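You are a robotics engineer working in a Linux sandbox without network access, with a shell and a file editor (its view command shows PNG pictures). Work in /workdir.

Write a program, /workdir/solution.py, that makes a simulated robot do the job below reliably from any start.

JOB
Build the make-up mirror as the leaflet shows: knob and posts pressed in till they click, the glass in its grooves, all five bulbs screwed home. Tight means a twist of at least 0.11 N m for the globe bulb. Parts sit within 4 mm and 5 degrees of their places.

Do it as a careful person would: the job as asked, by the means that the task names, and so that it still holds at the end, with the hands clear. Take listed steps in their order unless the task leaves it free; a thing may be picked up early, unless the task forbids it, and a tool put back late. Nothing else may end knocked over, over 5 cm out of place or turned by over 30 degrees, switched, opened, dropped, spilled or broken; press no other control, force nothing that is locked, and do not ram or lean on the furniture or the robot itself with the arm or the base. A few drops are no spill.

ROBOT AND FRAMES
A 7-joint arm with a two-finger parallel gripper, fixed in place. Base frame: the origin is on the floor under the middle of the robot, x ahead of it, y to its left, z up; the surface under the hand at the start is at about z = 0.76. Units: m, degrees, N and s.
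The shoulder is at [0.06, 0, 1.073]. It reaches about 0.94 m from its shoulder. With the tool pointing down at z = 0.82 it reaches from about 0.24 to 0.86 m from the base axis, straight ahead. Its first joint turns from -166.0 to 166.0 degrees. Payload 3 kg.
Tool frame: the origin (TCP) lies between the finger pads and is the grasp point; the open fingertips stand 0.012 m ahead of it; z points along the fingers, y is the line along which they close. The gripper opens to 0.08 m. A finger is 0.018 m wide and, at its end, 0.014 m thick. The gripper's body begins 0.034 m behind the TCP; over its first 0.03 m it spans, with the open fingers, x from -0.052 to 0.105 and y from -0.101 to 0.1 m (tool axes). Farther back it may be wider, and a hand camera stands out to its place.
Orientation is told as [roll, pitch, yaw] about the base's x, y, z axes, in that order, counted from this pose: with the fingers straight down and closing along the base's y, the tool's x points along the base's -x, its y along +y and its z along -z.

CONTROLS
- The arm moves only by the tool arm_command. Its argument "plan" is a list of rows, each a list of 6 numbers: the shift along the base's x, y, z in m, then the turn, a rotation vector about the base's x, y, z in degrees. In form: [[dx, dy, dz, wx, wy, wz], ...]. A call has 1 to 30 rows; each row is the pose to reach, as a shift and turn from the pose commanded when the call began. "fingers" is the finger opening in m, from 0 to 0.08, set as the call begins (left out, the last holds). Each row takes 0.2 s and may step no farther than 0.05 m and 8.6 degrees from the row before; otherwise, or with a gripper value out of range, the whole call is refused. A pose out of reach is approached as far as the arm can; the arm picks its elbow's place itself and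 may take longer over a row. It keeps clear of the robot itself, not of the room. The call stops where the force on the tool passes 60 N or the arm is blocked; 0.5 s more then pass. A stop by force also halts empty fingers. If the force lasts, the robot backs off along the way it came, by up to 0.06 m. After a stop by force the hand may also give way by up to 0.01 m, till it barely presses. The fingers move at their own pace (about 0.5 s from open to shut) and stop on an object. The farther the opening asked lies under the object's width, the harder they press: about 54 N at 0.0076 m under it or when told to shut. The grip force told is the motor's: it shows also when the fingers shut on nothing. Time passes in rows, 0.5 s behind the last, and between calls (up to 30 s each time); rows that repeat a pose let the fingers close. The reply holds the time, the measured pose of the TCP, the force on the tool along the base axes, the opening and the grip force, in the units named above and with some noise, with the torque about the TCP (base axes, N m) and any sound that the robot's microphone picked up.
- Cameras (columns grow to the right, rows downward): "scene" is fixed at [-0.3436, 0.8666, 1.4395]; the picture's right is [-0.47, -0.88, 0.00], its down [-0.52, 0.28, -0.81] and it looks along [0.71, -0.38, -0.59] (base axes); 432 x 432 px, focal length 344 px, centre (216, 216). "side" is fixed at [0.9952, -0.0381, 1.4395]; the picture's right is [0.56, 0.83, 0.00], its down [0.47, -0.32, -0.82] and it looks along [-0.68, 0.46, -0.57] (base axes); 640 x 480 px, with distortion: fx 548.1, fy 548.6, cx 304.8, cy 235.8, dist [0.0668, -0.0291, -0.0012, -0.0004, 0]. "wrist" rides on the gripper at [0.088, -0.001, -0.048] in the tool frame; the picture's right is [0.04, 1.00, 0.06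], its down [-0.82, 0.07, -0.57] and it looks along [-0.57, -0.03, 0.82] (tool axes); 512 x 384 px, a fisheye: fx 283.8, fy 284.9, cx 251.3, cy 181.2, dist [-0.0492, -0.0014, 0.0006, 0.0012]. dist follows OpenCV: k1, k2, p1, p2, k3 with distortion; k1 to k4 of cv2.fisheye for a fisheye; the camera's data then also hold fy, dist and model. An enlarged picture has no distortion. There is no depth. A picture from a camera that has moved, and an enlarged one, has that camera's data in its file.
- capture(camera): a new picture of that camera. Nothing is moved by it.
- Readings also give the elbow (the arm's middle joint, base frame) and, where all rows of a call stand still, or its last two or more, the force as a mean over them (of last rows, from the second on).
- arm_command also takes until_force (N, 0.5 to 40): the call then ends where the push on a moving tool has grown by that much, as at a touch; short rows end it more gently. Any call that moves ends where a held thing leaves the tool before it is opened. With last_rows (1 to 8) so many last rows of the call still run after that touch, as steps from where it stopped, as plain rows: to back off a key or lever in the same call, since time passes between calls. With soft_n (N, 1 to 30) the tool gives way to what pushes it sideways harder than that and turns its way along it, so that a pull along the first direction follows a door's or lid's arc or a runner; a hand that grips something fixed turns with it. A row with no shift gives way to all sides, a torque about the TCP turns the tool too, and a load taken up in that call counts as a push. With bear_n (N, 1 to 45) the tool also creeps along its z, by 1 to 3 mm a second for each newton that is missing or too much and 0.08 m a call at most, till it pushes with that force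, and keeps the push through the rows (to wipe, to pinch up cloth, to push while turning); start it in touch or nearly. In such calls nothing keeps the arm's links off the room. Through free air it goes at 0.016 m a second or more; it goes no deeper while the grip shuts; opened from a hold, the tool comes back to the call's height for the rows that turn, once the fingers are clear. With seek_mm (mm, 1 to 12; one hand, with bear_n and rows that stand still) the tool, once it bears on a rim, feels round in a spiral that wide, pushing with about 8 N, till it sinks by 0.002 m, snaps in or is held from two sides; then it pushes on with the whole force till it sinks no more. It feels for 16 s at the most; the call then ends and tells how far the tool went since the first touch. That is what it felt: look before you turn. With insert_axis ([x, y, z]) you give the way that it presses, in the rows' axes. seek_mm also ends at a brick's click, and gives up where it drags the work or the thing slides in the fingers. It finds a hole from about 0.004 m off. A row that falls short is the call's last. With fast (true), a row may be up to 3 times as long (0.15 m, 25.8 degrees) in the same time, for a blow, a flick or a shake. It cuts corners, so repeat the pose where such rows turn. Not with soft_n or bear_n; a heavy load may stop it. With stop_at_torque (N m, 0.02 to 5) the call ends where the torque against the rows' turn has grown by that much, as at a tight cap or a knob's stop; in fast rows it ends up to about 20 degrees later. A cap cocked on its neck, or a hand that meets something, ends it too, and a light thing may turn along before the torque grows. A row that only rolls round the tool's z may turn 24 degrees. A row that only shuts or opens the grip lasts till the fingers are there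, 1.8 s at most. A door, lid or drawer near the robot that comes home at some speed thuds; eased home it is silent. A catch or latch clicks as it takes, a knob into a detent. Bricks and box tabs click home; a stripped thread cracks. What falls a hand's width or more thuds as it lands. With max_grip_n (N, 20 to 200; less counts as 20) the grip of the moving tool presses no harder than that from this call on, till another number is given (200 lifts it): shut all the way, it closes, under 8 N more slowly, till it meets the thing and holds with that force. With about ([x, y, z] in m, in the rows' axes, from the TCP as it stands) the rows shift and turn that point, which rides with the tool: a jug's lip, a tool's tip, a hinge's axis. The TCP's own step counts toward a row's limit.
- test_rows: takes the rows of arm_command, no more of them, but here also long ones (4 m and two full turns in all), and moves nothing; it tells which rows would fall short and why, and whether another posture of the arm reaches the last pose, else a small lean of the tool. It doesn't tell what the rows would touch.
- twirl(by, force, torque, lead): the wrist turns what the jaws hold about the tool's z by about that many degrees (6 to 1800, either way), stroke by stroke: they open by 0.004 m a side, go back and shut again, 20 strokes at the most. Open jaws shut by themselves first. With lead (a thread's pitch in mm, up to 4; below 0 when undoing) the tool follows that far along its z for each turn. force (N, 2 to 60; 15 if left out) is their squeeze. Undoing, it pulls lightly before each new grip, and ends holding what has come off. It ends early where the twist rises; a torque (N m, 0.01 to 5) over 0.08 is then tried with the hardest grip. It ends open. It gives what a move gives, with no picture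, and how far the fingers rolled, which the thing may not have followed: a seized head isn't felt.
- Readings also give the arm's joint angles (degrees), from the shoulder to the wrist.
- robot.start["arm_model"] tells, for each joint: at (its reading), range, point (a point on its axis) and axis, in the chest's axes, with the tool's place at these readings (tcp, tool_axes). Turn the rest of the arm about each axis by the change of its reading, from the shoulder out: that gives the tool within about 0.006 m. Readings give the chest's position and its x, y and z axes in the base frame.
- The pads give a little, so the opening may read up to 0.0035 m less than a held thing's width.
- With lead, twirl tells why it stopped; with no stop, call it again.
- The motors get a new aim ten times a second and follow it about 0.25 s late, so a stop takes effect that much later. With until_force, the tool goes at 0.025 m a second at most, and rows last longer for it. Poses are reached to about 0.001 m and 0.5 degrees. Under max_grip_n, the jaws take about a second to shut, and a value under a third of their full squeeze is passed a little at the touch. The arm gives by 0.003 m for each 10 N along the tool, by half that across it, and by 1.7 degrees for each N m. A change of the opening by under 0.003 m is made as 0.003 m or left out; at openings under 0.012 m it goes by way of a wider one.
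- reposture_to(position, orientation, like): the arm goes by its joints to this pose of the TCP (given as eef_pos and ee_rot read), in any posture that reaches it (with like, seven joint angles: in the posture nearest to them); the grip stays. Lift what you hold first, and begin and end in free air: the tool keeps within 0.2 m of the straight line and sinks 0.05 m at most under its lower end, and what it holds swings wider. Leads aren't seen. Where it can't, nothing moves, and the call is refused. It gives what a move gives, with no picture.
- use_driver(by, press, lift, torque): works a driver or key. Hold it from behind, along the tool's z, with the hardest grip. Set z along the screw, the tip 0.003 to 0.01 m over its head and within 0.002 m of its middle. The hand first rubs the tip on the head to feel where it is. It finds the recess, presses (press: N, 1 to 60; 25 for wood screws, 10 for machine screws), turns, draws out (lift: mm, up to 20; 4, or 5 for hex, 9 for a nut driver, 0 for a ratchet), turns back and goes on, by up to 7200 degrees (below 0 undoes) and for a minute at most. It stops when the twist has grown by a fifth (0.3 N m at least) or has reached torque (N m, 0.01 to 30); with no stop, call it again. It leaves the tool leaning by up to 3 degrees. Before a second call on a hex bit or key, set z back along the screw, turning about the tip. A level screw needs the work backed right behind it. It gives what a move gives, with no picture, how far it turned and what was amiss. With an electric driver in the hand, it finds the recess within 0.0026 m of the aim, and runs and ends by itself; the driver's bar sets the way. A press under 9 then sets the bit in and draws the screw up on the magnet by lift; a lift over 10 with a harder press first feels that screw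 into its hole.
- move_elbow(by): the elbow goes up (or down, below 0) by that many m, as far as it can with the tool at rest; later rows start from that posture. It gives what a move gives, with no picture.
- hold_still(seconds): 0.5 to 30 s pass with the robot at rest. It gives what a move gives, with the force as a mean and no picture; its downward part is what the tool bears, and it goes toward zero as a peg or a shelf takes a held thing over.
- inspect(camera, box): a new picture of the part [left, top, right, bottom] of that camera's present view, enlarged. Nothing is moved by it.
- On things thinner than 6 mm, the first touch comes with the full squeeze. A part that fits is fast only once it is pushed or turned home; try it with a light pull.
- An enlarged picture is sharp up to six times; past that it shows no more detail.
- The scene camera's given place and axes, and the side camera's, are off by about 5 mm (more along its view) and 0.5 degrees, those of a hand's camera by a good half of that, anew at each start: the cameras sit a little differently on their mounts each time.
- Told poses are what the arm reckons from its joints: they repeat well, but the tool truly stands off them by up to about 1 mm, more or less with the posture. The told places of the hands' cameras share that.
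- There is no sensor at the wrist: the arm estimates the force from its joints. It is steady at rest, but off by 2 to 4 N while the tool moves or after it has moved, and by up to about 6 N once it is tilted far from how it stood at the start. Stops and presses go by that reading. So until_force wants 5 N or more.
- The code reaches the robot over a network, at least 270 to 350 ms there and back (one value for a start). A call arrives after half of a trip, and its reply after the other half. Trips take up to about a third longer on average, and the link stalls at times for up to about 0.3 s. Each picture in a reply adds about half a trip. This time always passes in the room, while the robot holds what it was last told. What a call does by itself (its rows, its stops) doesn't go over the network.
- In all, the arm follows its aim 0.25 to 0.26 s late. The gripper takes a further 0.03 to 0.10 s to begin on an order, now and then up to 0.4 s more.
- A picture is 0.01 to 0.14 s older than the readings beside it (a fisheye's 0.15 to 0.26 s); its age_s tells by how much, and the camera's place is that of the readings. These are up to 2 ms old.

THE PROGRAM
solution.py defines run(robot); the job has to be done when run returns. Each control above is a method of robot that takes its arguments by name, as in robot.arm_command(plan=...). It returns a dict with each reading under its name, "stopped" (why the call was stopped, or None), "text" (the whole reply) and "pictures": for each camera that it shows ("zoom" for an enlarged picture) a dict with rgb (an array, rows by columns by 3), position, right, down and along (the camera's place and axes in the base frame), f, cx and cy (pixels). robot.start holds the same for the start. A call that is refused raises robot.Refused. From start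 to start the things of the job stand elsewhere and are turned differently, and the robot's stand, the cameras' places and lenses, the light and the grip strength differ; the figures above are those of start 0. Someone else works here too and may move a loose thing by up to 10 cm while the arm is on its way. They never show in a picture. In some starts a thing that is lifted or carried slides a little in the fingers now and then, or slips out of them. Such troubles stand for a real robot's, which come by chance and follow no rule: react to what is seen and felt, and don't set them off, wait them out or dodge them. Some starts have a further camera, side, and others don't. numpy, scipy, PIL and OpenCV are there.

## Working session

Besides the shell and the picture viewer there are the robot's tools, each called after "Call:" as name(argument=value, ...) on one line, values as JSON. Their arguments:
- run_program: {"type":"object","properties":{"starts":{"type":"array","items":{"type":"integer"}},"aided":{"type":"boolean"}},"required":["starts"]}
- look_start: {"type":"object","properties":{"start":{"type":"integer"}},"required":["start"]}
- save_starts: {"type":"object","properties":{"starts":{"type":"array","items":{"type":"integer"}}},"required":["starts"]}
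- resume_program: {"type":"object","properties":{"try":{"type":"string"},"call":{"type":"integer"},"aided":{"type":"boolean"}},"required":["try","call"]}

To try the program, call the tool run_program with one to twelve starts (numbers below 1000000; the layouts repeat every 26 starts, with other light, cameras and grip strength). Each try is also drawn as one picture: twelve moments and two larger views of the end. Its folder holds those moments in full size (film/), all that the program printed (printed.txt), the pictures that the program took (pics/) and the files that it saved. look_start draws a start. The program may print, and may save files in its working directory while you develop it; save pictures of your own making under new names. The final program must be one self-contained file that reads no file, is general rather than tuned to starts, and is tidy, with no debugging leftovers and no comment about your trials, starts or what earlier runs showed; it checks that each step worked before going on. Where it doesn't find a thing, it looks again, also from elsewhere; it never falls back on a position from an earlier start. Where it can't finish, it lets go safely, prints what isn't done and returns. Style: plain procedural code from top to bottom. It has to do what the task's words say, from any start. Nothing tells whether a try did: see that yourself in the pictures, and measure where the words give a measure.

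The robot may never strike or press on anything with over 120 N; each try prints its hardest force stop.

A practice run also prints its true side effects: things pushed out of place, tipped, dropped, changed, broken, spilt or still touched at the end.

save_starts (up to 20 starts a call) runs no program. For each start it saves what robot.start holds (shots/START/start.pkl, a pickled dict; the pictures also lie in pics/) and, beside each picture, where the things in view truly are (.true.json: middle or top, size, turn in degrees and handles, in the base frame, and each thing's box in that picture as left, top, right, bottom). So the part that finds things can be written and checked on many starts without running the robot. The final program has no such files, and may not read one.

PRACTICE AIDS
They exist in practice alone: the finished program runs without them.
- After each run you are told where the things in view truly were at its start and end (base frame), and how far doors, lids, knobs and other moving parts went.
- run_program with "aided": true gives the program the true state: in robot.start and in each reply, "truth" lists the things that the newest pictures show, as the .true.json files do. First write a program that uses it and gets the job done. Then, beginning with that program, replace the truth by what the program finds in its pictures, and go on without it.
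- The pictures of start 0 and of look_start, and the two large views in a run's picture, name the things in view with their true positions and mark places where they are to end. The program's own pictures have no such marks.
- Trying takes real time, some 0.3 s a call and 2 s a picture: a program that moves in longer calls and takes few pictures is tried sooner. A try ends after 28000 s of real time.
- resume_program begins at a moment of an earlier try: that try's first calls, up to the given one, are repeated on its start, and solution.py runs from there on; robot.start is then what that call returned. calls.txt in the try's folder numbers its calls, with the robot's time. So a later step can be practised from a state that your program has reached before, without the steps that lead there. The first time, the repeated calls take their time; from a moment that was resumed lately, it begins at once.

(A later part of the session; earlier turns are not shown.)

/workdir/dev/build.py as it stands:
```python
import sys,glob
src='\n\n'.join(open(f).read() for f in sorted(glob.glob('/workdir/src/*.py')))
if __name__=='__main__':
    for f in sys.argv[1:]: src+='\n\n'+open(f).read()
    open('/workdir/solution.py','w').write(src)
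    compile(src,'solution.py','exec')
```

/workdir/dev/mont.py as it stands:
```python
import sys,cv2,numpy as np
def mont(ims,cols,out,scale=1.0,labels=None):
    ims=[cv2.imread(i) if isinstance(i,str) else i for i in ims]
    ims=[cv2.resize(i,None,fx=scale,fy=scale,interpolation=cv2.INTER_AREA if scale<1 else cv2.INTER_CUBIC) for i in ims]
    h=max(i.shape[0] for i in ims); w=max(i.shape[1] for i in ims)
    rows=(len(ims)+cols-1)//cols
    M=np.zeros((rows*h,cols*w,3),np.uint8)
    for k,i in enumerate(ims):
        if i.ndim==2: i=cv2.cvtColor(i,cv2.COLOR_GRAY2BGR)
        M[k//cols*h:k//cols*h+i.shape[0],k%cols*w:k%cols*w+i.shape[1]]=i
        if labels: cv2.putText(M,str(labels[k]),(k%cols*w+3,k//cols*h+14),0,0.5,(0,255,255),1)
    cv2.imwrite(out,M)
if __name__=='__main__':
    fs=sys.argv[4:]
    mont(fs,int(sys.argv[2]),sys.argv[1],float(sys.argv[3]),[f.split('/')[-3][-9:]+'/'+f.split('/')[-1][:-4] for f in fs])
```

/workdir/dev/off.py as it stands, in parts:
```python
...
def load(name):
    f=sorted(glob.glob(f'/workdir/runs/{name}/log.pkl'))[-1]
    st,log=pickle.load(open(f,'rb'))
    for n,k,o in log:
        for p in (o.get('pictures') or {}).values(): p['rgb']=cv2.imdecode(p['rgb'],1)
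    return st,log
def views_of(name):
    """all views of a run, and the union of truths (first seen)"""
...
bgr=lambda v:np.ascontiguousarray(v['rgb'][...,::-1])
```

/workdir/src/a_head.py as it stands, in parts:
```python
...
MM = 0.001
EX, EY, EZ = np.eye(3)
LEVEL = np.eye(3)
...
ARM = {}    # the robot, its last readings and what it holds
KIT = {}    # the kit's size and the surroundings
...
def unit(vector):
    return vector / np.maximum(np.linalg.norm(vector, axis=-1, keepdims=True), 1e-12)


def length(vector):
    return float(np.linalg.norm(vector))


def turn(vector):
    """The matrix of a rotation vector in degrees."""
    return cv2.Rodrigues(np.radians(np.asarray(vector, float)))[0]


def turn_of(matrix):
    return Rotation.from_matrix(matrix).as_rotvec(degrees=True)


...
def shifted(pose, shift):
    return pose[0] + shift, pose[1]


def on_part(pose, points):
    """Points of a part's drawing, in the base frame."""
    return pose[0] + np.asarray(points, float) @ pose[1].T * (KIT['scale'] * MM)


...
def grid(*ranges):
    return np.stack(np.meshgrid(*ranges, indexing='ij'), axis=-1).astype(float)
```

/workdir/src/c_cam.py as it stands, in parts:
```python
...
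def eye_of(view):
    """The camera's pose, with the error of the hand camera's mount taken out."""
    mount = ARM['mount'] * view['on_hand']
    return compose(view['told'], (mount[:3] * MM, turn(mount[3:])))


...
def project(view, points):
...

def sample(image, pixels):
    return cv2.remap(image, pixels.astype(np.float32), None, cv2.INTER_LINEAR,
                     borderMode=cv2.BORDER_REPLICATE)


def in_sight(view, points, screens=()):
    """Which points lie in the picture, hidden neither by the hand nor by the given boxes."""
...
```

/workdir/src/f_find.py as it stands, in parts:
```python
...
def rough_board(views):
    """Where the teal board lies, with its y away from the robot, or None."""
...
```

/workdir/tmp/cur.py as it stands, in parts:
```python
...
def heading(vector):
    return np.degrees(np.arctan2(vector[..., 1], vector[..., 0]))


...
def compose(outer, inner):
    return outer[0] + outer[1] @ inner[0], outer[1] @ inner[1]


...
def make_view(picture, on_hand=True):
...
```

```bash
cd /workdir && cat > src/d_parts.py <<'EOF'
# ------------------------------------------------------------------ drawings of the parts
# A drawing lists the edges that show from an eye's place: rows of a point and a direction.

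BOARD = np.array([387.5, 151.0])
BASE = np.array([122.7, 51.0, 27.2])       # half length, half width, height
POST = np.array([9.5, 11.45, 155.0])
GLASS = np.array([84.85, 1.9, 120.0])
RAIL = np.array([130.2, 19.86, 19.9])
KNOB = np.array([11.7, 11.7, 18.0])
HOLES = np.array([[-89.7, 20.9, BASE[2]], [89.7, 20.9, BASE[2]]])
SHAFT = np.array([0, -30.1, BASE[2] + 11.45])
SOCKETS = np.array([[56.56 * k, 0, 34.8] for k in range(-2, 3)])
GLOBE, CAP_END = 16.95, 38.0               # both from the globe's middle


def line(start, end, spacing):
    start, way = np.array(start, float), np.subtract(end, start)
    count = max(2, round(length(way) / spacing))
    shares = (np.arange(count)[:, None] + 0.5) / count
    return np.hstack([start + shares * way, np.tile(unit(way), (count, 1))])


def rectangle(middle, half_x, half_y, spacing, inset=0.5):
    sides = [(half_y * EY, (half_x - inset) * EX), (half_x * EX, (half_y - inset) * EY)]
    return np.vstack([line(middle + sign * out - along, middle + sign * out + along, spacing)
                      for out, along in sides for sign in (-1, 1)])


def ring(middle, radius, count, axis=EZ):
    first = unit(np.cross(axis, [0.6, 0.8, 0.013]))
    angles = np.arange(count)[:, None] * 2 * np.pi / count
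    out = np.cos(angles) * first + np.sin(angles) * np.cross(axis, first)
    return np.hstack([middle + radius * out, np.cross(axis, out)])


def drum(eye, foot, foot_radius, height, top_radius, count):
    """The outline of an upright cylinder or cone."""
    side, top = unit(np.cross(EZ, eye - foot + 1e-6)), foot + height * EZ
    edges = [line(foot + sign * foot_radius * side, top + sign * top_radius * side, 1.5)
             for sign in (-1, 1)]
    for middle, radius, end in ((foot, foot_radius, -1), (top, top_radius, 1)):
        rim = ring(middle, radius, count)
        near = ((rim[:, :3] - middle) * (eye - rim[:, :3])).sum(1) > 0
        edges.append(rim[near != (end * (eye - middle)[2] > 0)])
    return np.vstack(edges)


def block(eye, size, rounding, spacing):
    """The outline of a block whose top edges are rounded."""
    edges = rectangle(0 * EZ, size[0] - rounding, size[1] - rounding, spacing, 3)
    out = np.abs(edges[:, [4, 3, 5]]) * np.sign(edges[:, :3])
    near = ((eye - edges[:, :3]) * out).sum(1, keepdims=True) > rounding
    edges[:, 2:3] = np.where(near, 0, size[2] - rounding)
    grazed = unit(np.cross(edges[:, 3:], edges[:, :3] - eye))
    grazed *= np.sign((grazed * out).sum(1, keepdims=True))
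    edges[:, :3] += rounding * np.where(near, out, grazed)
    return edges


def base_edges(eye):
    holes = [rectangle(hole - deep * EZ, 10.88 - less, 12.8 - less, 2)
             for hole in HOLES for deep, less in ((0, 0), (1.33, 1.14))]
    return np.vstack([block(eye, BASE, 3.5, 4), *holes, ring(SHAFT, 1.9, 8),
                      ring(SHAFT - 1.13 * EZ, 2.8, 12)])


def knob_edges(eye):
    return np.vstack([ring(KNOB[2] * EZ, 10.9, 40), drum(eye, 0 * EZ, KNOB[0], 16.8, KNOB[0], 40)])


def post_edges(eye):
    half_x, half_y, top = POST
    edges = [rectangle(np.array([0, sign * 7.14, top - deep]), half_x - less, 4.31 - less, 1.5)
             for sign in (-1, 1) for deep, less in ((0, 1.6), (2.63, 0))]
    for x, y in grid([-half_x, half_x], [-half_y, -2.83, 2.83, half_y]).reshape(-1, 2):
        if (eye[0] - x) * x > 0 or (abs(y) == half_y and (eye[1] - y) * y > 0):
            edges.append(line([x, y, 24], [x, y, top - 3], 6))
    return np.vstack(edges)


def glass_edges(eye):
    half_x, half_y, top = GLASS
    near = np.sign(eye[1]) * half_y
    edges = [rectangle(top * EZ, half_x, half_y, 3)]
    if abs(eye[1]) > 10:
        edges.append(line([-half_x, near, 0], [half_x, near, 0], 6))
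    for x, y in grid([-half_x, half_x], [-half_y, half_y]).reshape(-1, 2):
        if (eye[0] - x) * x > 0 or (eye[1] - y) * y > 0:
            edges.append(line([x, y, 0], [x, y, top], 4))
    return np.vstack(edges)


def rail_edges(eye):
    rims = [ring(socket - deep * EZ, radius, 20)
            for socket in SOCKETS for deep, radius in ((0, 10.83), (0, 7.6), (1.05, 6.74))]
    return np.vstack([block(eye, RAIL, 2.9, 4), *rims])


def bulb_edges(eye):
    share = GLOBE / length(eye)
    globe = ring(eye * share ** 2, GLOBE * np.sqrt(1 - share ** 2), 60, unit(eye))
    stem = np.vstack([drum(eye, -24.8 * EZ, 9.0, 9.8, 9.9, 24), drum(eye, -36 * EZ, 6.07, 11, 6.07, 16)])
    stem = stem[(np.abs(stem[:, 5]) > 0.5) | (stem[:, 2] < -26)]
    way = unit(stem[:, :3] - eye)
    behind = (np.linalg.norm(np.cross(way, eye), axis=1) < GLOBE) & (stem[:, :3] @ eye < 0)
    covered = (np.abs(globe[:, :3] @ unit(np.cross(EZ, eye))) < 10) & (globe[:, 2] < -8)
    return np.vstack([globe[~covered], stem[~behind]])


DRAWINGS = {'base': base_edges, 'knob': knob_edges, 'post': post_edges, 'glass': glass_edges,
            'rail': rail_edges, 'bulb': bulb_edges}
EOF
sed -i '/^BOARD = /d' src/a_head.py
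cat > src/e_fit.py <<'EOF'
# ------------------------------------------------------------------ fitting drawings to pictures

def edges_in(view, drawing, pose, screens):
    edges = drawing((eye_of(view)[0] - pose[0]) @ pose[1] / (KIT['scale'] * MM))
    points, ways = on_part(pose, edges[:, :3]), edges[:, 3:] @ pose[1].T
    seen = in_sight(view, points, screens)
    return points[seen], ways[seen]


def search_edges(view, points, ways, reach):
    """Looks across each edge, reach mm to either side, for the nearest clear one in the picture.

    Gives the directions of the search, the offsets found and a pixel's size in mm, and how
    clear each find is, from 0 to 1.
    """
    sides = unit(np.cross(ways, points - eye_of(view)[0]))
    pixels = project(view, points)
    along = unit(project(view, points + 0.1 * MM * ways) - pixels)
    across = along[:, ::-1] * [-1, 1]
    gain = ((project(view, points + MM * sides) - pixels) * across).sum(1)
    span = np.maximum(reach * np.abs(gain), 2.0)
    count = int(min(50, np.ceil(2 * np.median(span))))
    shares = np.linspace(-1, 1, 2 * count + 1)
    spots = pixels[:, None] + (shares * span[:, None])[..., None] * across[:, None]
    stride = np.maximum(0.8, span / count)[:, None]
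    step = sum(sign * sample(view['tone'], spots + (stride * (sign * across + k * along))[:, None],
                             cv2.INTER_CUBIC) for sign in (-1, 1) for k in (-2, 0, 2))
    step = np.linalg.norm(step, axis=2) / 3
    before, here, after = step[:, :-2], step[:, 1:-1], step[:, 2:]
    merit = ((here >= before) & (here > after)) * here / (here + 1) * np.exp(-shares[1:-1] ** 2)
    best = np.arange(len(points)), merit.argmax(1)
    finer = 0.5 * (before - after)[best] / np.minimum((before + after - 2 * here)[best], -1e-6)
    offsets = (shares[1:-1][best[1]] + np.clip(finer, -1, 1) / count) * span / gain
    return sides, offsets, 1 / np.abs(gain), (merit[best] > 0) * np.clip((here[best] - 0.25) / 0.6, 0, 1)


def fit(views, drawing, pose, play, reaches=(3, 2, 1.5, 1, 0.7, 0.5), pivot=None, screens=(),
        calibrate=False):
    """Moves a drawing onto its edges in the pictures. Gives its pose and the share that matches.

    play tells how far it may shift (mm) and turn (degrees) along the pivot's axes. With
    calibrate, the kit's size and the error of the camera's mount are found as well.
    """
    centre, axes = pivot or (pose[0], LEVEL)
    play = np.r_[play, calibrate * np.array([0.03, 3, 3, 3, 0.3, 0.3, 0.3])] + 1e-9
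    moved = np.r_[np.zeros(7), calibrate * ARM['mount']] / play
    match = 0.0
    for reach in reaches:
        rows = []
        for view in views:
            points, ways = edges_in(view, drawing, pose, screens)
            if len(points) < 8:
                continue
            sides, offsets, grain, clear = search_edges(view, points, ways, reach)
            eye, eye_axes = eye_of(view)
            rows.append(np.c_[sides @ axes, np.radians(np.cross(points - centre, sides)) @ axes / MM,
                              (sides * (points - pose[0])).sum(1) / MM, -sides @ eye_axes,
                              -np.radians(np.cross(points - eye, sides)) @ eye_axes / MM,
                              offsets, grain, clear])
        if not rows:
            return pose, 0.0
        rows = np.vstack(rows)
        effect, (offsets, grain, clear) = rows[:, :13] * play, rows[:, 13:].T
        change = np.zeros(13)
        for _ in range(6):
            miss = (effect @ change - offsets) / (0.3 * np.maximum(reach, 1.5 * grain))
            weighted = effect.T * clear / (1 + miss ** 2) / (0.25 + grain ** 2)
            change = np.linalg.solve(weighted @ effect + np.eye(13), weighted @ offsets - moved)
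        match = np.mean(clear * np.exp(-((effect @ change - offsets) / (0.3 + 0.6 * grain)) ** 2))
        moved += change
        change *= play
        spin = turn(axes @ change[3:6])
        pose = centre + spin @ (pose[0] - centre) + axes @ change[:3] * MM, spin @ pose[1]
        centre = centre + axes @ change[:3] * MM
        KIT['scale'] *= 1 + change[6]
        ARM['mount'] = ARM['mount'] + change[7:]
    return pose, float(match)
EOF
python - <<'EOF'
p='/workdir/src/c_cam.py'; s=open(p).read()
s=s.replace('''def sample(image, pixels):
    return cv2.remap(image, pixels.astype(np.float32), None, cv2.INTER_LINEAR,
                     borderMode=cv2.BORDER_REPLICATE)''','''def sample(image, pixels, blend=cv2.INTER_LINEAR):
    return cv2.remap(image, pixels.astype(np.float32), None, blend, borderMode=cv2.BORDER_REPLICATE)''')
open(p,'w').write(s)
EOF
cat >> dev/off.py <<'EOF'
def draw(v,items,scale=1,im=None,screens=()):
    if im is None: im=cv2.resize(bgr(v),None,fx=scale,fy=scale,interpolation=cv2.INTER_CUBIC)
    for d,pose in items:
        P,_=edges_in(v,d,pose,screens)
        for u in project(v,P): cv2.circle(im,tuple(int(x) for x in ((u+.5)*scale-.5)*16),10,(0,255,0),-1,cv2.LINE_AA,4)
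    return im
def crop(v,items,point,r,size=256,gamma=1):
    u=project(v,point); h=v['focal'][0]*r/length(point-eye_of(v)[0]); k=size/2/h
    im=cv2.warpAffine(bgr(v),np.array([[k,0,size/2-k*u[0]],[0,k,size/2-k*u[1]]]),(size,size),flags=cv2.INTER_CUBIC)
    if gamma!=1: im=(255*(im/255.)**gamma).astype(np.uint8)
    for d,pose in items:
        P,_=edges_in(v,d,pose,())
        for q in (project(v,P)-u)*k+size/2: cv2.circle(im,tuple(int(x) for x in q*16),10,(0,255,0),-1,cv2.LINE_AA,4)
    return np.ascontiguousarray(im[::-1,::-1])
def tr(T,n): return [t for t in T if t['name'].endswith(n)]
def tpose(t): return np.array([*t['centre'][:2],t['foot_top_z'][0]]),turn(t['yaw']*EZ)
SETS=['011_start%d'%s for s in (0,1,2,3,4)]+['010_start5']+['011_start%d'%s for s in (7,10,11,13,17,18)]
EOF
cat > tmp/t1.py <<'EOF'
exec(open('/workdir/dev/off.py').read())
out={}
for n in SETS:
    V,T=views_of(n); t=time.time()
    b=tr(T,'base')[0]; B=tpose(b); W=V[0:12:3]+V[12:17]
    p,q0=fit(W,base_edges,shifted(B,np.array([3,-3,5])*MM),[10,10,10,.01,.01,3],(10,8,6,4,3,2,1.5),calibrate=True); m0=ARM['mount'].copy(); s0=KIT['scale']; p0=p
    p,q=fit(V[17:],base_edges,p,[10,10,10,.1,.1,3],(2,1.5,1,1,.7,.7,.5,.5),calibrate=True); m1=ARM['mount'].copy(); s1=KIT['scale']; p1=p
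    p,q2=fit(V[17:]+W,base_edges,p,[10,10,10,.1,.1,3],(1,.7,.7,.5,.5),calibrate=True)
    print(n,b['size'][0],'q %.2f %.2f'%(q0,q),'s',np.array([s0,s1,KIT['scale']])*245.4,'dp',(p0[0]-B[0])*1e3,(p1[0]-B[0])*1e3,(p[0]-B[0])*1e3,turn_of(p[1]@B[1].T),'%.1f'%(time.time()-t)); print('    ',m0,m1,ARM['mount'])
    out[n]=(KIT['scale'],ARM['mount'],p)
pickle.dump(out,open('tmp/cal.pkl','wb'))
EOF
python tmp/t1.py
```

```text
011_start0 0.246 q 0.64 0.87 s [244.62 245.08 244.87] dp [-1.53 -0.55  1.27] [-1.48 -0.5   0.58] [-1.51 -0.53  0.48] [-0.06  0.18  0.39] 0.4
     [ 3.4  -2.93 -1.82 -0.2   0.09 -0.14] [ 1.97 -3.32 -1.44 -0.25  0.32 -0.31] [ 2.32 -3.25 -1.13 -0.2   0.22 -0.18]
011_start1 0.247 q 0.65 0.85 s [245.87 247.14 246.61] dp [-1.16 -0.65  8.3 ] [-0.04  0.12  6.95] [-0.16  0.08  0.86] [-0.08  0.14 -0.19] 0.4
     [-0.53  2.47  2.16 -0.24  0.01 -0.  ] [-0.6   3.42  2.92 -0.13 -0.07  0.1 ] [-0.79  0.18  8.45 -0.01  0.06 -0.  ]
011_start2 0.256 q 0.65 0.82 s [254.86 256.63 256.17] dp [0.61 0.32 1.59] [ 0.18 -0.18  1.55] [ 0.24 -0.13  2.22] [-0.05 -0.04 -0.39] 0.4
     [ 4.27 -2.24 -0.08 -0.61 -0.12  0.13] [ 2.66  0.95 -0.21 -0.21  0.1   0.13] [ 3.67  0.66 -0.51 -0.32 -0.07  0.11]
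011_start3 0.245 q 0.60 0.76 s [243.6  244.86 244.04] dp [ 0.96 -0.42 -0.66] [ 0.34 -0.83 -5.28] [ 0.23 -0.83  0.01] [-0.14  0.08  0.07] 0.4
     [ 1.31 -3.49 -3.03 -0.42  0.02  0.44] [-0.57 -2.08 -0.21  0.02  0.16  0.49] [-0.28  0.96 -3.65  0.08  0.19  0.44]
011_start4 0.251 q 0.57 0.70 s [250.09 248.66 250.86] dp [-0.7  -1.09  4.42] [-1.09 -1.11  2.81] [-1.19 -1.    2.85] [-0.16  0.1  -0.49] 0.4
     [ 4.13 -3.44 -2.88 -0.35 -0.46  0.27] [ 2.14  1.34  0.4   0.54 -0.24  0.17] [ 2.55  1.49 -2.37  0.4  -0.32  0.21]
010_start5 0.247 q 0.66 0.88 s [246.62 247.37 247.19] dp [ 0.36 -1.13  6.57] [ 0.37 -0.55  4.84] [ 0.38 -0.6   1.5 ] [-0.05 -0.01 -0.14] 0.4
     [ 2.27 -1.52 -0.5  -0.55 -0.   -0.25] [ 1.41  2.    1.69  0.02  0.07 -0.26] [ 1.11 -0.21  4.43 -0.01  0.08 -0.25]
011_start7 0.257 q 0.68 0.88 s [255.56 256.71 256.2 ] dp [-0.23  0.28  1.09] [-0.46 -0.13  0.33] [-0.5  -0.11  1.41] [-0.01  0.06 -0.31] 0.4
     [-1.67 -1.63  0.35 -0.32  0.05  0.24] [-2.16 -0.17  0.71 -0.13  0.08  0.16] [-2.35  0.34  0.32 -0.12  0.12  0.2 ]
011_start10 0.241 q 0.66 0.86 s [239.54 240.32 240.3 ] dp [ 1.4   2.08 -2.62] [ 0.76  0.86 -3.02] [0.71 0.93 2.13] [ 0.03  0.06 -0.37] 0.4
     [ 1.82 -0.11 -0.95  0.12 -0.03  0.04] [ 0.57 -0.19  0.14  0.15  0.09  0.03] [ 0.66  2.65 -4.3   0.13  0.09  0.01]
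011_start11 0.251 q 0.52 0.31 s [249.95 251.21 250.62] dp [ 5.57  3.48 -2.09] [ 5.71  4.04 -4.38] [ 5.29  4.29 -1.09] [ 0.01 -0.14 -0.06] 0.4
     [ 1.49  0.35 -2.53  0.52 -0.33 -0.16] [-0.63 -4.57 -3.55 -0.01 -0.25 -0.12] [ 0.91 -2.48 -5.8   0.04 -0.46 -0.17]
011_start13 0.244 q 0.69 0.87 s [242.73 243.96 243.58] dp [ 0.45 -0.08  4.43] [0.16 0.32 1.83] [0.19 0.25 1.46] [-0.05  0.02 -0.39] 0.4
     [ 1.21 -0.41  0.01 -0.36 -0.32  0.18] [-0.17  1.96  1.97  0.1  -0.14  0.17] [ 0.13  1.68  2.62  0.11 -0.21  0.18]
011_start17 0.249 q 0.66 0.84 s [248.08 249.32 248.9 ] dp [0.89 1.34 0.11] [-0.06  0.69 -3.02] [-0.04  0.64  2.45] [-0.04  0.01 -0.13] 0.4
     [ 3.62  0.57 -0.5  -0.14 -0.13  0.15] [ 2.8   1.8   1.8   0.21 -0.01  0.06] [ 2.93  5.22 -2.15  0.26 -0.06  0.12]
011_start18 0.257 q 0.68 0.85 s [256.24 256.95 256.69] dp [ 0.76  0.27 -0.27] [ 0.02 -0.36 -1.58] [-0.03 -0.37  2.79] [ 0.03  0.02 -0.35] 0.4
     [-0.15 -1.03 -0.9  -0.12 -0.12 -0.43] [-1.67 -0.57  0.24 -0.01  0.01 -0.25] [-1.25  2.11 -3.21  0.04  0.   -0.43]
```

```bash
cd /workdir && cat >> src/f_find.py <<'EOF'


def edge_map(views, middle, spots, screens):
    """The run of the edges on a level plane, as the pictures agree on it."""
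    points = spots + middle
    total, weights = 0, 1e-3
    for view in views:
        rays = eye_of(view)[0] - points
        weight = in_sight(view, points, screens) * np.clip(unit(rays)[..., 2], 0, 1) ** 3
        pixels, weight = (cv2.resize(table.astype(np.float32), None, fx=5, fy=5)
                          for table in (project(view, points), weight))
        tone = cv2.GaussianBlur(sample(view['tone'], pixels), (0, 0), 0.7)
        slope = cv2.Sobel(tone, -1, 0, 1, scale=0.25) + 1j * cv2.Sobel(tone, -1, 1, 0, scale=0.25)
        run = (slope ** 2).sum(2)
        total, weights = total - weight * run / (np.abs(run) + 0.3), weights + weight
    run = total / (weights + 0.2)
    return cv2.GaussianBlur(np.dstack([run.real, run.imag]), (0, 0), 0.8)


def candidates(views, drawing, area, half_size, yaws, count, screens=()):
    """The level poses in an area at which a drawing, seen from above, matches best."""
    step = 1.5 * MM
    spots = grid(*(np.arange(-n, n + 1) for n in np.round(np.divide(half_size, 5 * step))), [0])
    spots = 5 * step * spots[:, :, 0] @ area[1].T
    edges = drawing(np.array([0.01, 0.01, 1e4]))
    edges = edges[(np.abs(edges[:, 5]) < 0.1) & (edges[:, 2] > edges[:, 2].max() - 20)]
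    points = edges[:, :3] * KIT['scale'] * MM
    layers = np.round((edges[:, 2].max() - edges[:, 2]) / 12)
    maps = {layer: edge_map(views, area[0] + points[layers == layer, 2].mean() * EZ, spots, screens)
            for layer in set(layers)}
    best, best_yaw = -1, 0
    for yaw in yaws:
        cells = np.round(points @ turn(yaw * EZ).T / step).astype(int)[:, :2]
        doubled = np.radians(2 * (heading(edges[:, 3:]) + yaw))
        runs, half = np.c_[np.cos(doubled), np.sin(doubled)] / len(edges), np.abs(cells).max(0)
        match = 0
        for layer, run in maps.items():
            stencil = np.zeros((*(2 * half + 1), 2))
            np.add.at(stencil, tuple((cells + half)[layers == layer].T), runs[layers == layer])
            match = match + sum(cv2.filter2D(run[..., k], -1, stencil[..., k]) for k in (0, 1))
        best, best_yaw = np.maximum(best, match), np.where(match > best, yaw, best_yaw)
    peaks = np.argwhere(best == ndimage.maximum_filter(best, 9))
    peaks = peaks[np.argsort(-best[tuple(peaks.T)])[:count]]
    KIT['dbg'] = best[tuple(peaks.T)]
    return [compose(area, (np.r_[peak - (np.array(best.shape) - 1) / 2, 0] * step,
                           turn(best_yaw[tuple(peak)] * EZ))) for peak in peaks]
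EOF
cat > tmp/t2.py <<'EOF'
exec(open('/workdir/dev/off.py').read())
out={}
for n in SETS:
    V,T=views_of(n); t=time.time()
    board=rough_board([make_view(p,c=='wrist') for c,p in ARM['robot'].start['pictures'].items()])
    b=tr(T,'base')[0]; B=tpose(b); W=V[0:12:3]+V[12:17]
    R=[]
    for dz in (-8,4,16):
        for c in candidates(W,base_edges,shifted(board,dz*MM*EZ),(0.3,0.25),range(-44,45,2),2):
            KIT['scale']=1.0; ARM['mount']=np.zeros(6)
            p,q=fit(W,base_edges,c,[10,10,10,0,0,3],(6,5,4,3,2,2,1.5),calibrate=True)
            R.append((q,KIT['scale'],ARM['mount'],p))
        KIT['scale']=1.0; ARM['mount']=np.zeros(6)
    print(n,[(round(r[0],2),round(length(r[3][0]-B[0])*1e3)) for r in R],time.time()-t)
    _,KIT['scale'],ARM['mount'],p=max(R,key=lambda r:r[0])
    p,q2=fit(V[17:]+W,base_edges,p,[10,10,10,.1,.1,3],(2,1.5,1,1,.7,.7,.5,.5),calibrate=True)
    print('   ',b['size'][0],'q %.2f'%(q2),'s %.1f'%(KIT['scale']*245.4),'dp',(p[0]-B[0])*1e3,turn_of(p[1]@B[1].T),ARM['mount'])
    out[n]=(KIT['scale'],ARM['mount'],p)
pickle.dump(out,open('tmp/cal.pkl','wb'))
EOF
python tmp/t2.py
```

```text
011_start0 [(0.28, 20), (0.27, 278), (0.64, 2), (0.39, 22), (0.64, 2), (0.23, 316)] 3.811990976333618
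    0.246 q 0.72 s 244.9 dp [-1.51 -0.52  0.46] [-0.06  0.16  0.38] [ 2.33 -3.26 -1.11 -0.2   0.22 -0.18]
011_start1 [(0.28, 12), (0.23, 20), (0.65, 8), (0.34, 39), (0.52, 10), (0.35, 24)] 3.7491559982299805
    0.247 q 0.71 s 246.6 dp [-0.16  0.09  0.85] [-0.07  0.13 -0.19] [-0.79  0.18  8.46 -0.01  0.06 -0.  ]
011_start2 [(0.29, 15), (0.28, 14), (0.65, 1), (0.31, 290), (0.43, 14), (0.39, 25)] 3.7194244861602783
    0.256 q 0.70 s 256.2 dp [ 0.24 -0.14  2.24] [-0.08 -0.02 -0.39] [ 3.68  0.67 -0.52 -0.32 -0.07  0.11]
011_start3 [(0.42, 7), (0.28, 23), (0.6, 1), (0.41, 22), (0.35, 19), (0.11, 347)] 3.772178888320923
    0.245 q 0.65 s 244.0 dp [ 0.23 -0.83  0.03] [-0.14  0.08  0.07] [-0.28  0.96 -3.66  0.08  0.19  0.44]
011_start4 [(0.28, 15), (0.31, 17), (0.39, 6), (0.28, 282), (0.57, 5), (0.39, 19)] 3.8483755588531494
    0.251 q 0.61 s 251.1 dp [-1.2  -0.99  2.85] [-0.12  0.08 -0.48] [ 2.54  1.64 -2.65  0.41 -0.31  0.21]
010_start5 [(0.28, 13), (0.26, 21), (0.66, 6), (0.4, 20), (0.53, 8), (0.34, 23)] 3.845036029815674
    0.247 q 0.73 s 247.2 dp [ 0.38 -0.6   1.52] [-0.06  0.   -0.14] [ 1.1  -0.19  4.42 -0.01  0.08 -0.25]
011_start7 [(0.31, 13), (0.32, 10), (0.68, 1), (0.37, 293), (0.57, 7), (0.41, 22)] 3.6944656372070312
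    0.257 q 0.74 s 256.2 dp [-0.5  -0.11  1.42] [-0.02  0.07 -0.31] [-2.35  0.34  0.33 -0.12  0.12  0.2 ]
011_start10 [(0.66, 4), (0.42, 21), (0.52, 9), (0.23, 326), (0.33, 17), (0.23, 346)] 3.7163658142089844
    0.241 q 0.71 s 240.3 dp [0.7  0.92 2.14] [-0.01  0.08 -0.38] [ 0.66  2.67 -4.31  0.13  0.09  0.01]
011_start11 [(0.68, 2), (0.45, 21), (0.49, 10), (0.42, 26), (0.37, 18), (0.32, 21)] 3.7296833992004395
    0.251 q 0.74 s 250.9 dp [ 0.27 -0.85  0.83] [-0.05  0.01 -0.03] [ 1.12  3.49 -3.4  -0.18 -0.42 -0.16]
011_start13 [(0.29, 16), (0.26, 21), (0.68, 4), (0.3, 272), (0.69, 4), (0.41, 21)] 3.6973869800567627
    0.244 q 0.74 s 243.6 dp [0.19 0.24 1.47] [-0.06  0.03 -0.39] [ 0.14  1.69  2.62  0.11 -0.21  0.18]
011_start17 [(0.3, 17), (0.28, 28), (0.66, 2), (0.41, 21), (0.53, 8), (0.36, 23)] 3.8418049812316895
    0.249 q 0.72 s 248.9 dp [-0.04  0.63  2.48] [-0.05  0.03 -0.13] [ 2.93  5.24 -2.17  0.26 -0.06  0.12]
011_start18 [(0.68, 1), (0.42, 22), (0.48, 4), (0.32, 295), (0.44, 25), (0.48, 25)] 3.871861457824707
    0.257 q 0.73 s 256.7 dp [-0.04 -0.38  2.82] [-0.    0.04 -0.35] [-1.24  2.14 -3.22  0.04  0.   -0.43]
```

```bash
cd /workdir && cat >> dev/off.py <<'EOF'
def setup(n):
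    V,T=views_of(n)
    KIT['scale'],ARM['mount'],B=pickle.load(open('/workdir/tmp/cal.pkl','rb'))[n]
    B=(B[0],turn(heading(B[1][:,0])*EZ))
    return V,T,B,V[0:12:3]+V[12:17]
EOF
cat > tmp/t1.py <<'EOF'
exec(open('/workdir/dev/off.py').read())
for n in SETS:
    V,T,B,W=setup(n); t=time.time(); area=compose(B,(np.array([60,-30,0])*MM,LEVEL))
    print(n)
    for kind,yaws,cnt,play,zs in (('glass',range(0,180,1),25,[4,4,.5,0,0,3],[0]),('rail',range(0,180,1),5,[4,4,.5,0,0,3],[0]),('post',range(0,180,10),10,[4,4,.5,.5,.5,10],[0]),('knob',[0],15,[4,4,.5,0,0,0],[0])):
        R=[]
        for z in zs:
          C=candidates(W,DRAWINGS[kind],shifted(area,z*MM*EZ),(0.58,0.33),yaws,cnt)
          for c,m in zip(C,KIT['dbg']):
            p,q=fit(W,DRAWINGS[kind],c,play,(4,3,2,1.5))
            d=min(length(p[0][:2]-u['centre'][:2]) for u in tr(T,kind))*1e3
            R.append((q,m,d))
        R.sort(reverse=True)
        print('  ',kind,'true',['%.2f/%.2f/%.1f'%r for r in R if r[2]<4][:2+(kind=='post')],'false',['%.2f/%.2f/%d'%r for r in R if r[2]>=4][:2])
    print('  ',round(time.time()-t))
EOF
python tmp/t1.py | tr -d "',"
```

```text
011_start0
   glass true [0.69/0.61/1.9] false [0.47/0.57/14 0.47/0.58/18]
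   rail true [0.61/0.64/2.0] false [0.49/0.50/57 0.48/0.49/55]
   post true [0.69/0.37/1.1 0.64/0.33/1.7] false [0.22/0.23/329 0.22/0.24/101]
   knob true [0.80/0.70/1.2] false [0.43/0.47/429 0.38/0.48/261]
   14
011_start1
   glass true [0.71/0.57/0.1] false [0.29/0.59/240 0.28/0.59/620]
   rail true [0.60/0.64/0.6] false [0.50/0.49/57 0.48/0.50/56]
   post true [0.66/0.35/0.7 0.65/0.30/0.5] false [0.40/0.24/14 0.25/0.22/98]
   knob true [0.75/0.60/0.9] false [0.42/0.43/257 0.42/0.44/313]
   14
011_start2
   glass true [] false [0.31/0.58/523 0.31/0.58/572]
   rail true [0.64/0.68/0.5] false [0.52/0.51/59 0.52/0.52/58]
   post true [0.72/0.37/0.6 0.68/0.35/0.3] false [0.45/0.24/13 0.37/0.25/17]
   knob true [0.81/0.73/0.8] false [0.43/0.31/426 0.43/0.42/397]
   15
011_start3
   glass true [0.57/0.58/0.9] false [0.29/0.66/458 0.28/0.66/447]
   rail true [0.51/0.63/1.0] false [0.40/0.48/56 0.40/0.48/55]
   post true [0.59/0.34/0.7 0.57/0.38/0.3] false [0.18/0.23/414 0.18/0.25/94]
   knob true [0.73/0.72/0.8] false [0.34/0.48/301 0.34/0.43/526]
   14
011_start4
   glass true [0.55/0.59/0.7] false [0.26/0.61/310 0.24/0.74/418]
   rail true [0.47/0.65/1.9] false [0.38/0.49/58 0.38/0.50/57]
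   post true [0.51/0.28/0.1] false [0.26/0.29/139 0.25/0.29/133]
   knob true [0.60/0.63/0.9] false [0.31/0.39/374 0.30/0.41/551]
   16
010_start5
   glass true [0.76/0.51/0.3] false [0.28/0.59/508 0.28/0.55/333]
   rail true [0.60/0.66/0.4] false [0.48/0.51/57 0.46/0.51/56]
   post true [0.69/0.36/0.5 0.66/0.34/0.4] false [0.22/0.20/362 0.17/0.21/111]
   knob true [0.34/0.38/1.7] false [0.41/0.49/401 0.37/0.43/515]
   17
011_start7
   glass true [0.77/0.57/0.8] false [0.27/0.66/277 0.26/0.66/294]
   rail true [0.67/0.66/0.0] false [0.55/0.51/59 0.54/0.51/59]
   post true [0.78/0.37/0.3 0.68/0.34/1.1] false [0.30/0.27/176 0.25/0.23/169]
   knob true [0.81/0.77/0.2] false [0.51/0.27/535 0.47/0.40/339]
   16
011_start10
   glass true [0.73/0.60/1.3] false [0.32/0.59/200 0.32/0.59/202]
   rail true [0.61/0.66/1.6] false [0.50/0.51/54 0.50/0.50/56]
   post true [0.73/0.40/0.9 0.66/0.38/1.8] false [0.43/0.24/12 0.39/0.24/14]
   knob true [0.31/0.44/0.7] false [0.46/0.46/643 0.45/0.61/613]
   15
011_start11
   glass true [0.74/0.60/0.5] false [0.28/0.59/255 0.28/0.65/274]
   rail true [0.64/0.68/0.2] false [0.53/0.52/57 0.51/0.52/58]
   post true [0.73/0.39/1.1 0.71/0.32/0.8] false [0.34/0.27/171 0.33/0.26/196]
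   knob true [0.37/0.38/1.1] false [0.44/0.40/678 0.43/0.40/450]
   16
011_start13
   glass true [0.70/0.61/0.8] false [0.30/0.59/346 0.30/0.60/280]
   rail true [0.60/0.65/0.8] false [0.49/0.50/55 0.49/0.50/56]
   post true [0.71/0.37/0.5 0.62/0.38/1.0] false [0.37/0.24/15 0.31/0.24/353]
   knob true [0.77/0.71/0.8] false [0.44/0.42/536 0.41/0.44/480]
   15
011_start17
   glass true [0.70/0.53/0.7] false [0.30/0.59/408 0.30/0.51/303]
   rail true [0.59/0.64/0.9] false [0.47/0.49/57 0.47/0.49/57]
   post true [0.69/0.29/0.4 0.66/0.36/1.3] false [0.28/0.23/353 0.28/0.23/355]
   knob true [0.77/0.66/1.2] false [0.42/0.48/280 0.41/0.42/509]
   15
011_start18
   glass true [] false [0.47/0.59/216 0.47/0.59/243]
   rail true [0.65/0.66/0.5] false [0.54/0.53/59 0.54/0.51/58]
   post true [0.72/0.39/1.1 0.70/0.34/0.3] false [0.30/0.22/345 0.30/0.23/335]
   knob true [0.27/0.36/1.0] false [0.47/0.46/444 0.47/0.43/682]
   15
```

```bash
cd /workdir && cat > tmp/t3.py <<'EOF'
exec(open('/workdir/dev/off.py').read())
ims=[]
for n in ('011_start4','011_start2'):
    V,T,B,W=setup(n)
    it=[(DRAWINGS[k],tpose(t)) for k in ('glass','post','knob') for t in tr(T,k)]
    ims+=[draw(W[i],[])[::-1,::-1] for i in (1,3,4,7)]
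mont(ims,4,'tmp/a.png',1.0)
EOF
python tmp/t3.py
```

```text
(no output)
```

View /workdir/tmp/a.png

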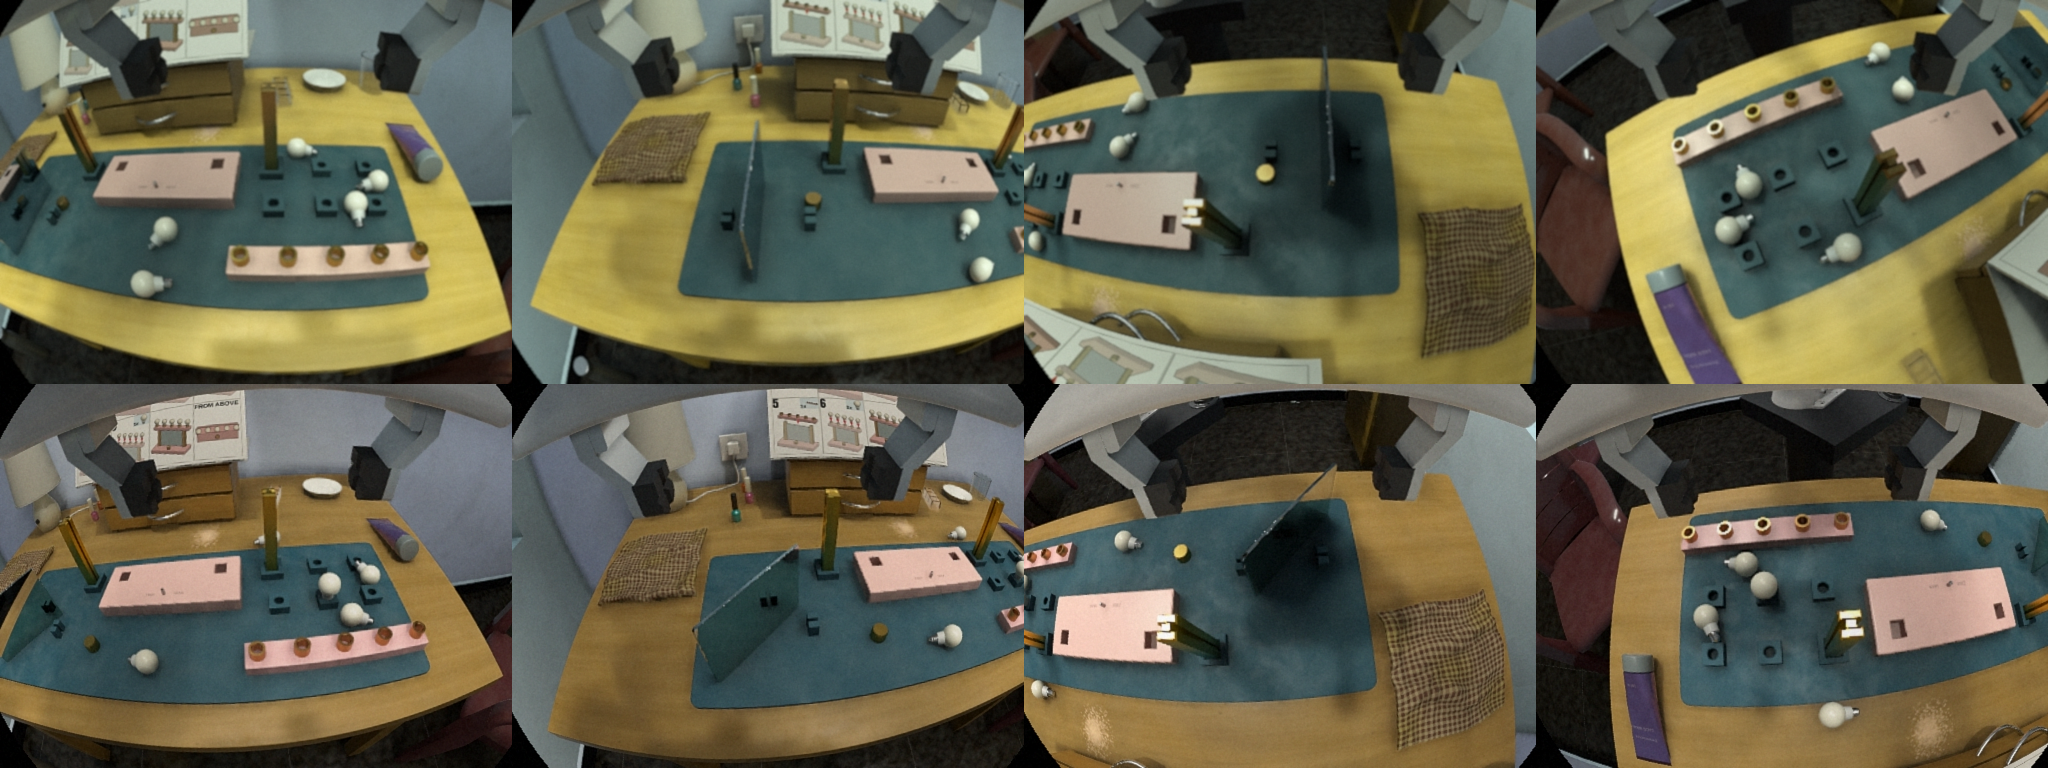

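```bash
cd /workdir && python - <<'EOF'
p='/workdir/src/f_find.py'; s=open(p).read()
i=s.index('def edge_map')
s=s[:i]+'''def edge_map(views, points, screens):
    """The edges that the pictures show on a level plane: two layers for the run of the level
    ones, and one for those that stand upright."""
    total, weights = 0, 0.2
    for view in views:
        rays = unit(eye_of(view)[0] - points)
        weight = in_sight(view, points, screens) * np.clip(rays[..., 2], 0, 1) ** 3
        pixels, weight, rays = (cv2.resize(table.astype(np.float32), None, fx=5, fy=5)
                                for table in (project(view, points), weight, unit(rays[..., :2])))
        tone = cv2.GaussianBlur(sample(view['tone'], pixels), (0, 0), 0.7)
        slope = cv2.Sobel(tone, -1, 0, 1, scale=0.25) + 1j * cv2.Sobel(tone, -1, 1, 0, scale=0.25)
        run = -(slope ** 2).sum(2)
        run *= weight / (np.abs(run) + 0.3)
        upright = run * (rays[..., 0] - 1j * rays[..., 1]) ** 2
        total, weights = total + np.array([run.real, run.imag, upright.real]), weights + weight
    return ndimage.gaussian_filter(total / weights, (0, 0.8, 0.8))


def candidates(views, drawing, area, half_size, yaws, count, screens=()):
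    """The upright poses in a level area at which a drawing matches best."""
    step, scale = 1.5 * MM, KIT['scale'] * MM
    ground = grid(*(np.arange(-n, n + 1) for n in np.round(np.divide(half_size, 5 * step))), [0])
    ground = area[0] + 5 * step * ground[:, :, 0] @ area[1].T
    level, upright = drawing(np.array([0.01, 0.01, 1e4])), drawing(np.array([500, 500, 1e4]))
    level, upright = level[np.abs(level[:, 5]) < 0.1], upright[np.abs(upright[:, 5]) > 0.9]
    edges = np.vstack([level, upright])
    layers = np.r_[(level[:, 2].max() - level[:, 2]) // 8, -1 - upright[:, 2] // 40]
    maps = {layer: edge_map(views, ground + edges[layers == layer, 2].mean() * scale * EZ, screens)
            for layer in set(layers)}
    if len(upright):
        maps[-1] = np.mean([maps.pop(layer) for layer in set(layers[layers < 0])], axis=0)
    best, best_yaw = -1, 0
    for yaw in yaws:
        cells = np.round(edges[:, :3] @ turn(yaw * EZ).T * scale / step).astype(int)[:, :2]
        doubled, half = np.radians(2 * (heading(edges[:, 3:]) + yaw)), np.abs(cells).max(0)
        runs, match = [np.cos(doubled), np.sin(doubled), np.ones(len(edges))], 0
        for layer, channel in [(layer, k) for layer in maps for k in ((2,) if layer < 0 else (0, 1))]:
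            stencil, chosen = np.zeros(2 * half + 1), np.maximum(layers, -1) == layer
            np.add.at(stencil, tuple((cells + half)[chosen].T), runs[channel][chosen] / len(edges))
            match = match + cv2.filter2D(maps[layer][channel], -1, stencil)
        best, best_yaw = np.maximum(best, match), np.where(match > best, yaw, best_yaw)
    peaks = np.argwhere(best == ndimage.maximum_filter(best, 9))
    peaks = peaks[np.argsort(-best[tuple(peaks.T)])[:count]]
    KIT['dbg'] = best[tuple(peaks.T)]
    return [compose(area, (np.r_[peak - (np.array(best.shape) - 1) / 2, 0] * step,
                           turn(best_yaw[tuple(peak)] * EZ))) for peak in peaks]
'''
open(p,'w').write(s)
p='/workdir/src/d_parts.py'; s=open(p).read()
s=s.replace('''def bulb_edges(eye):
    share = GLOBE / length(eye)
    globe = ring(eye * share ** 2, GLOBE * np.sqrt(1 - share ** 2), 60, unit(eye))
''','''def globe_edges(eye):
    share = min(GLOBE / length(eye), 0.9)
    return ring(eye * share ** 2, GLOBE * np.sqrt(1 - share ** 2), 60, unit(eye))


def bulb_edges(eye):
    globe = globe_edges(eye)
''')
s+='''SIZES = {'base': BASE, 'knob': KNOB, 'post': POST, 'glass': GLASS, 'rail': RAIL}


def box_of(kind, pose):
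    """A part as a box that hides what is behind it: middle, axes and half sizes."""
    if kind == 'bulb':
        return pose[0], pose[1], np.full(3, 13 * MM)
    half = SIZES[kind] * [1, 1, 0.5]
    return on_part(pose, half[2] * EZ), pose[1], half * KIT['scale'] * MM
'''
open(p,'w').write(s)
EOF
cat > tmp/t1.py <<'EOF'
exec(open('/workdir/dev/off.py').read())
for n in SETS[int(sys.argv[1])::2]:
    V,T,B,W=setup(n); t=time.time(); area=compose(B,(np.array([60,-30,0])*MM,LEVEL))
    print(n); S=[]
    for kind,yaws,cnt,play,zs in (('glass',range(0,180,1),12,[4,4,.5,0,0,3],[0]),('post',range(0,180,10),8,[4,4,.5,.5,.5,10],[0]),('knob',[0],15,[4,4,.5,0,0,0],[0]),('bulb',[0],15,[5,5,8,0,0,0],[12,19,30,40])):
        R=[]; D=globe_edges if kind=='bulb' else DRAWINGS[kind]
        for z in zs:
          C=candidates(W,D,shifted(area,z*MM*EZ),(0.58,0.33),yaws,cnt,S)
          for c,m in zip(C,KIT['dbg']):
            p,q=fit(W,D,c,play,(4,3,2,1.5),screens=S)
            d=min(length(p[0][:2]-u['centre'][:2]) for u in tr(T,kind))*1e3
            R.append((q,m,d,p))
        R.sort(key=lambda r:-r[0]); U=[]
        for r in R:
            if all(length((r[3][0]-u[3][0])[:2])>0.025 for u in U): U.append(r)
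        N=len(tr(T,kind)); lim=13 if kind=='bulb' else 4
        print('  ',kind,'true',['%.2f/%.2f'%r[:2] for r in U if r[2]<lim],'false',['%.2f/%.2f/%d'%r[:3] for r in U if r[2]>=lim][:2],'' if all(r[2]<lim for r in U[:N]) else 'WRONG')
        S+=[box_of(kind,r[3]) for r in U[:N]]
    print('  ',round(time.time()-t))
EOF
export OMP_NUM_THREADS=1; (python tmp/t1.py 0 > tmp/o0 2>&1 & python tmp/t1.py 1 >tmp/o1 2>&1; wait); cat tmp/o0 tmp/o1 | tr -d "',"
```

```text
011_start0
   glass true [] false [0.30/0.36/305 0.28/0.41/203] WRONG
   post true [0.64/0.17] false [0.29/0.16/224 0.24/0.16/432] WRONG
   knob true [0.80/0.61] false [0.43/0.33/429 0.38/0.34/261] 
   bulb true [0.81/0.58 0.77/0.74 0.69/0.65 0.68/0.66 0.64/0.45] false [0.45/0.35/311 0.39/0.30/38] 
   13
011_start2
   glass true [] false [0.29/0.42/243 0.28/0.40/260] WRONG
   post true [0.72/0.22 0.68/0.25] false [0.27/0.17/429 0.22/0.20/161] 
   knob true [0.81/0.64] false [0.48/0.30/429 0.43/0.31/397] 
   bulb true [0.81/0.67 0.80/0.69 0.79/0.28 0.73/0.61 0.69/0.61] false [0.45/0.41/251 0.42/0.25/42] 
   13
011_start4
   glass true [] false [0.25/0.38/256 0.23/0.40/225] WRONG
   post true [] false [0.13/0.19/201 0.12/0.17/329] WRONG
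   knob true [0.60/0.45] false [0.31/0.36/555 0.30/0.33/374] 
   bulb true [0.65/0.32 0.64/0.35 0.61/0.36 0.51/0.61 0.48/0.42] false [0.37/0.29/547 0.34/0.36/114] 
   13
011_start7
   glass true [] false [0.26/0.39/246 0.26/0.36/264] WRONG
   post true [0.68/0.17] false [0.28/0.17/427 0.24/0.17/437] WRONG
   knob true [0.81/0.64] false [0.51/0.21/535 0.50/0.21/266] 
   bulb true [0.83/0.66 0.83/0.52 0.81/0.66 0.75/0.44 0.74/0.47] false [0.48/0.20/224 0.45/0.32/376] 
   13
011_start11
   glass true [] false [0.29/0.44/361 0.28/0.43/238] WRONG
   post true [0.73/0.21 0.71/0.21] false [0.35/0.19/172 0.22/0.18/441] 
   knob true [0.37/0.34] false [0.45/0.30/678 0.44/0.31/450] WRONG
   bulb true [0.82/0.72 0.81/0.67 0.72/0.46 0.70/0.51 0.62/0.52] false [0.50/0.36/157 0.45/0.31/76] 
   13
011_start17
   glass true [] false [0.29/0.37/671 0.27/0.36/444] WRONG
   post true [0.66/0.22] false [0.24/0.15/443 0.23/0.16/340] WRONG
   knob true [0.77/0.57] false [0.42/0.38/280 0.41/0.30/509] 
   bulb true [0.76/0.71 0.76/0.40 0.62/0.61 0.61/0.50 0.60/0.55] false [0.53/0.31/356 0.37/0.27/91] 
   13
011_start1
   glass true [] false [0.28/0.36/240 0.28/0.37/274] WRONG
   post true [] false [0.24/0.15/424 0.23/0.16/328] WRONG
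   knob true [0.75/0.48] false [0.42/0.29/257 0.42/0.31/313] 
   bulb true [0.82/0.68 0.73/0.49 0.70/0.48 0.68/0.49 0.57/0.55] false [0.38/0.36/86 0.37/0.31/371] 
   13
011_start3
   glass true [] false [0.27/0.42/495 0.26/0.47/466] WRONG
   post true [0.59/0.22 0.57/0.20] false [0.20/0.20/521 0.18/0.17/149] 
   knob true [0.73/0.61] false [0.34/0.40/301 0.34/0.33/526] 
   bulb true [0.70/0.70 0.68/0.70 0.67/0.78 0.62/0.68 0.61/0.72] false [0.48/0.35/211 0.36/0.45/109] 
   13
010_start5
   glass true [] false [0.28/0.33/555 0.27/0.34/401] WRONG
   post true [0.69/0.19 0.66/0.17] false [0.18/0.18/109 0.16/0.16/289] 
   knob true [0.34/0.34] false [0.41/0.37/401 0.37/0.32/515] WRONG
   bulb true [0.81/0.65 0.74/0.35 0.73/0.61 0.65/0.49 0.65/0.64] false [0.42/0.41/89 0.41/0.34/224] 
   13
011_start10
   glass true [] false [0.31/0.36/225 0.28/0.37/243] WRONG
   post true [0.73/0.18 0.66/0.21] false [0.25/0.18/363 0.24/0.18/419] 
   knob true [0.32/0.42] false [0.46/0.38/643 0.45/0.49/613] WRONG
   bulb true [0.79/0.41 0.76/0.58 0.76/0.61 0.75/0.50 0.72/0.49] false [0.48/0.38/240 0.46/0.44/98] 
   13
011_start13
   glass true [] false [0.31/0.40/468 0.29/0.39/402] WRONG
   post true [0.62/0.22] false [0.31/0.19/353 0.28/0.20/358] WRONG
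   knob true [0.77/0.62] false [0.44/0.33/536 0.41/0.33/480] 
   bulb true [0.82/0.66 0.76/0.73 0.69/0.54 0.69/0.59 0.67/0.54] false [0.55/0.37/256 0.44/0.32/52] 
   13
011_start18
   glass true [] false [0.46/0.37/242 0.45/0.38/273] WRONG
   post true [0.72/0.17] false [0.29/0.17/162 0.29/0.15/429] WRONG
   knob true [0.27/0.32] false [0.47/0.35/444 0.47/0.33/682] WRONG
   bulb true [0.80/0.40 0.79/0.64 0.77/0.48 0.67/0.48 0.67/0.46] false [0.46/0.27/49 0.44/0.45/101] 
   14
```

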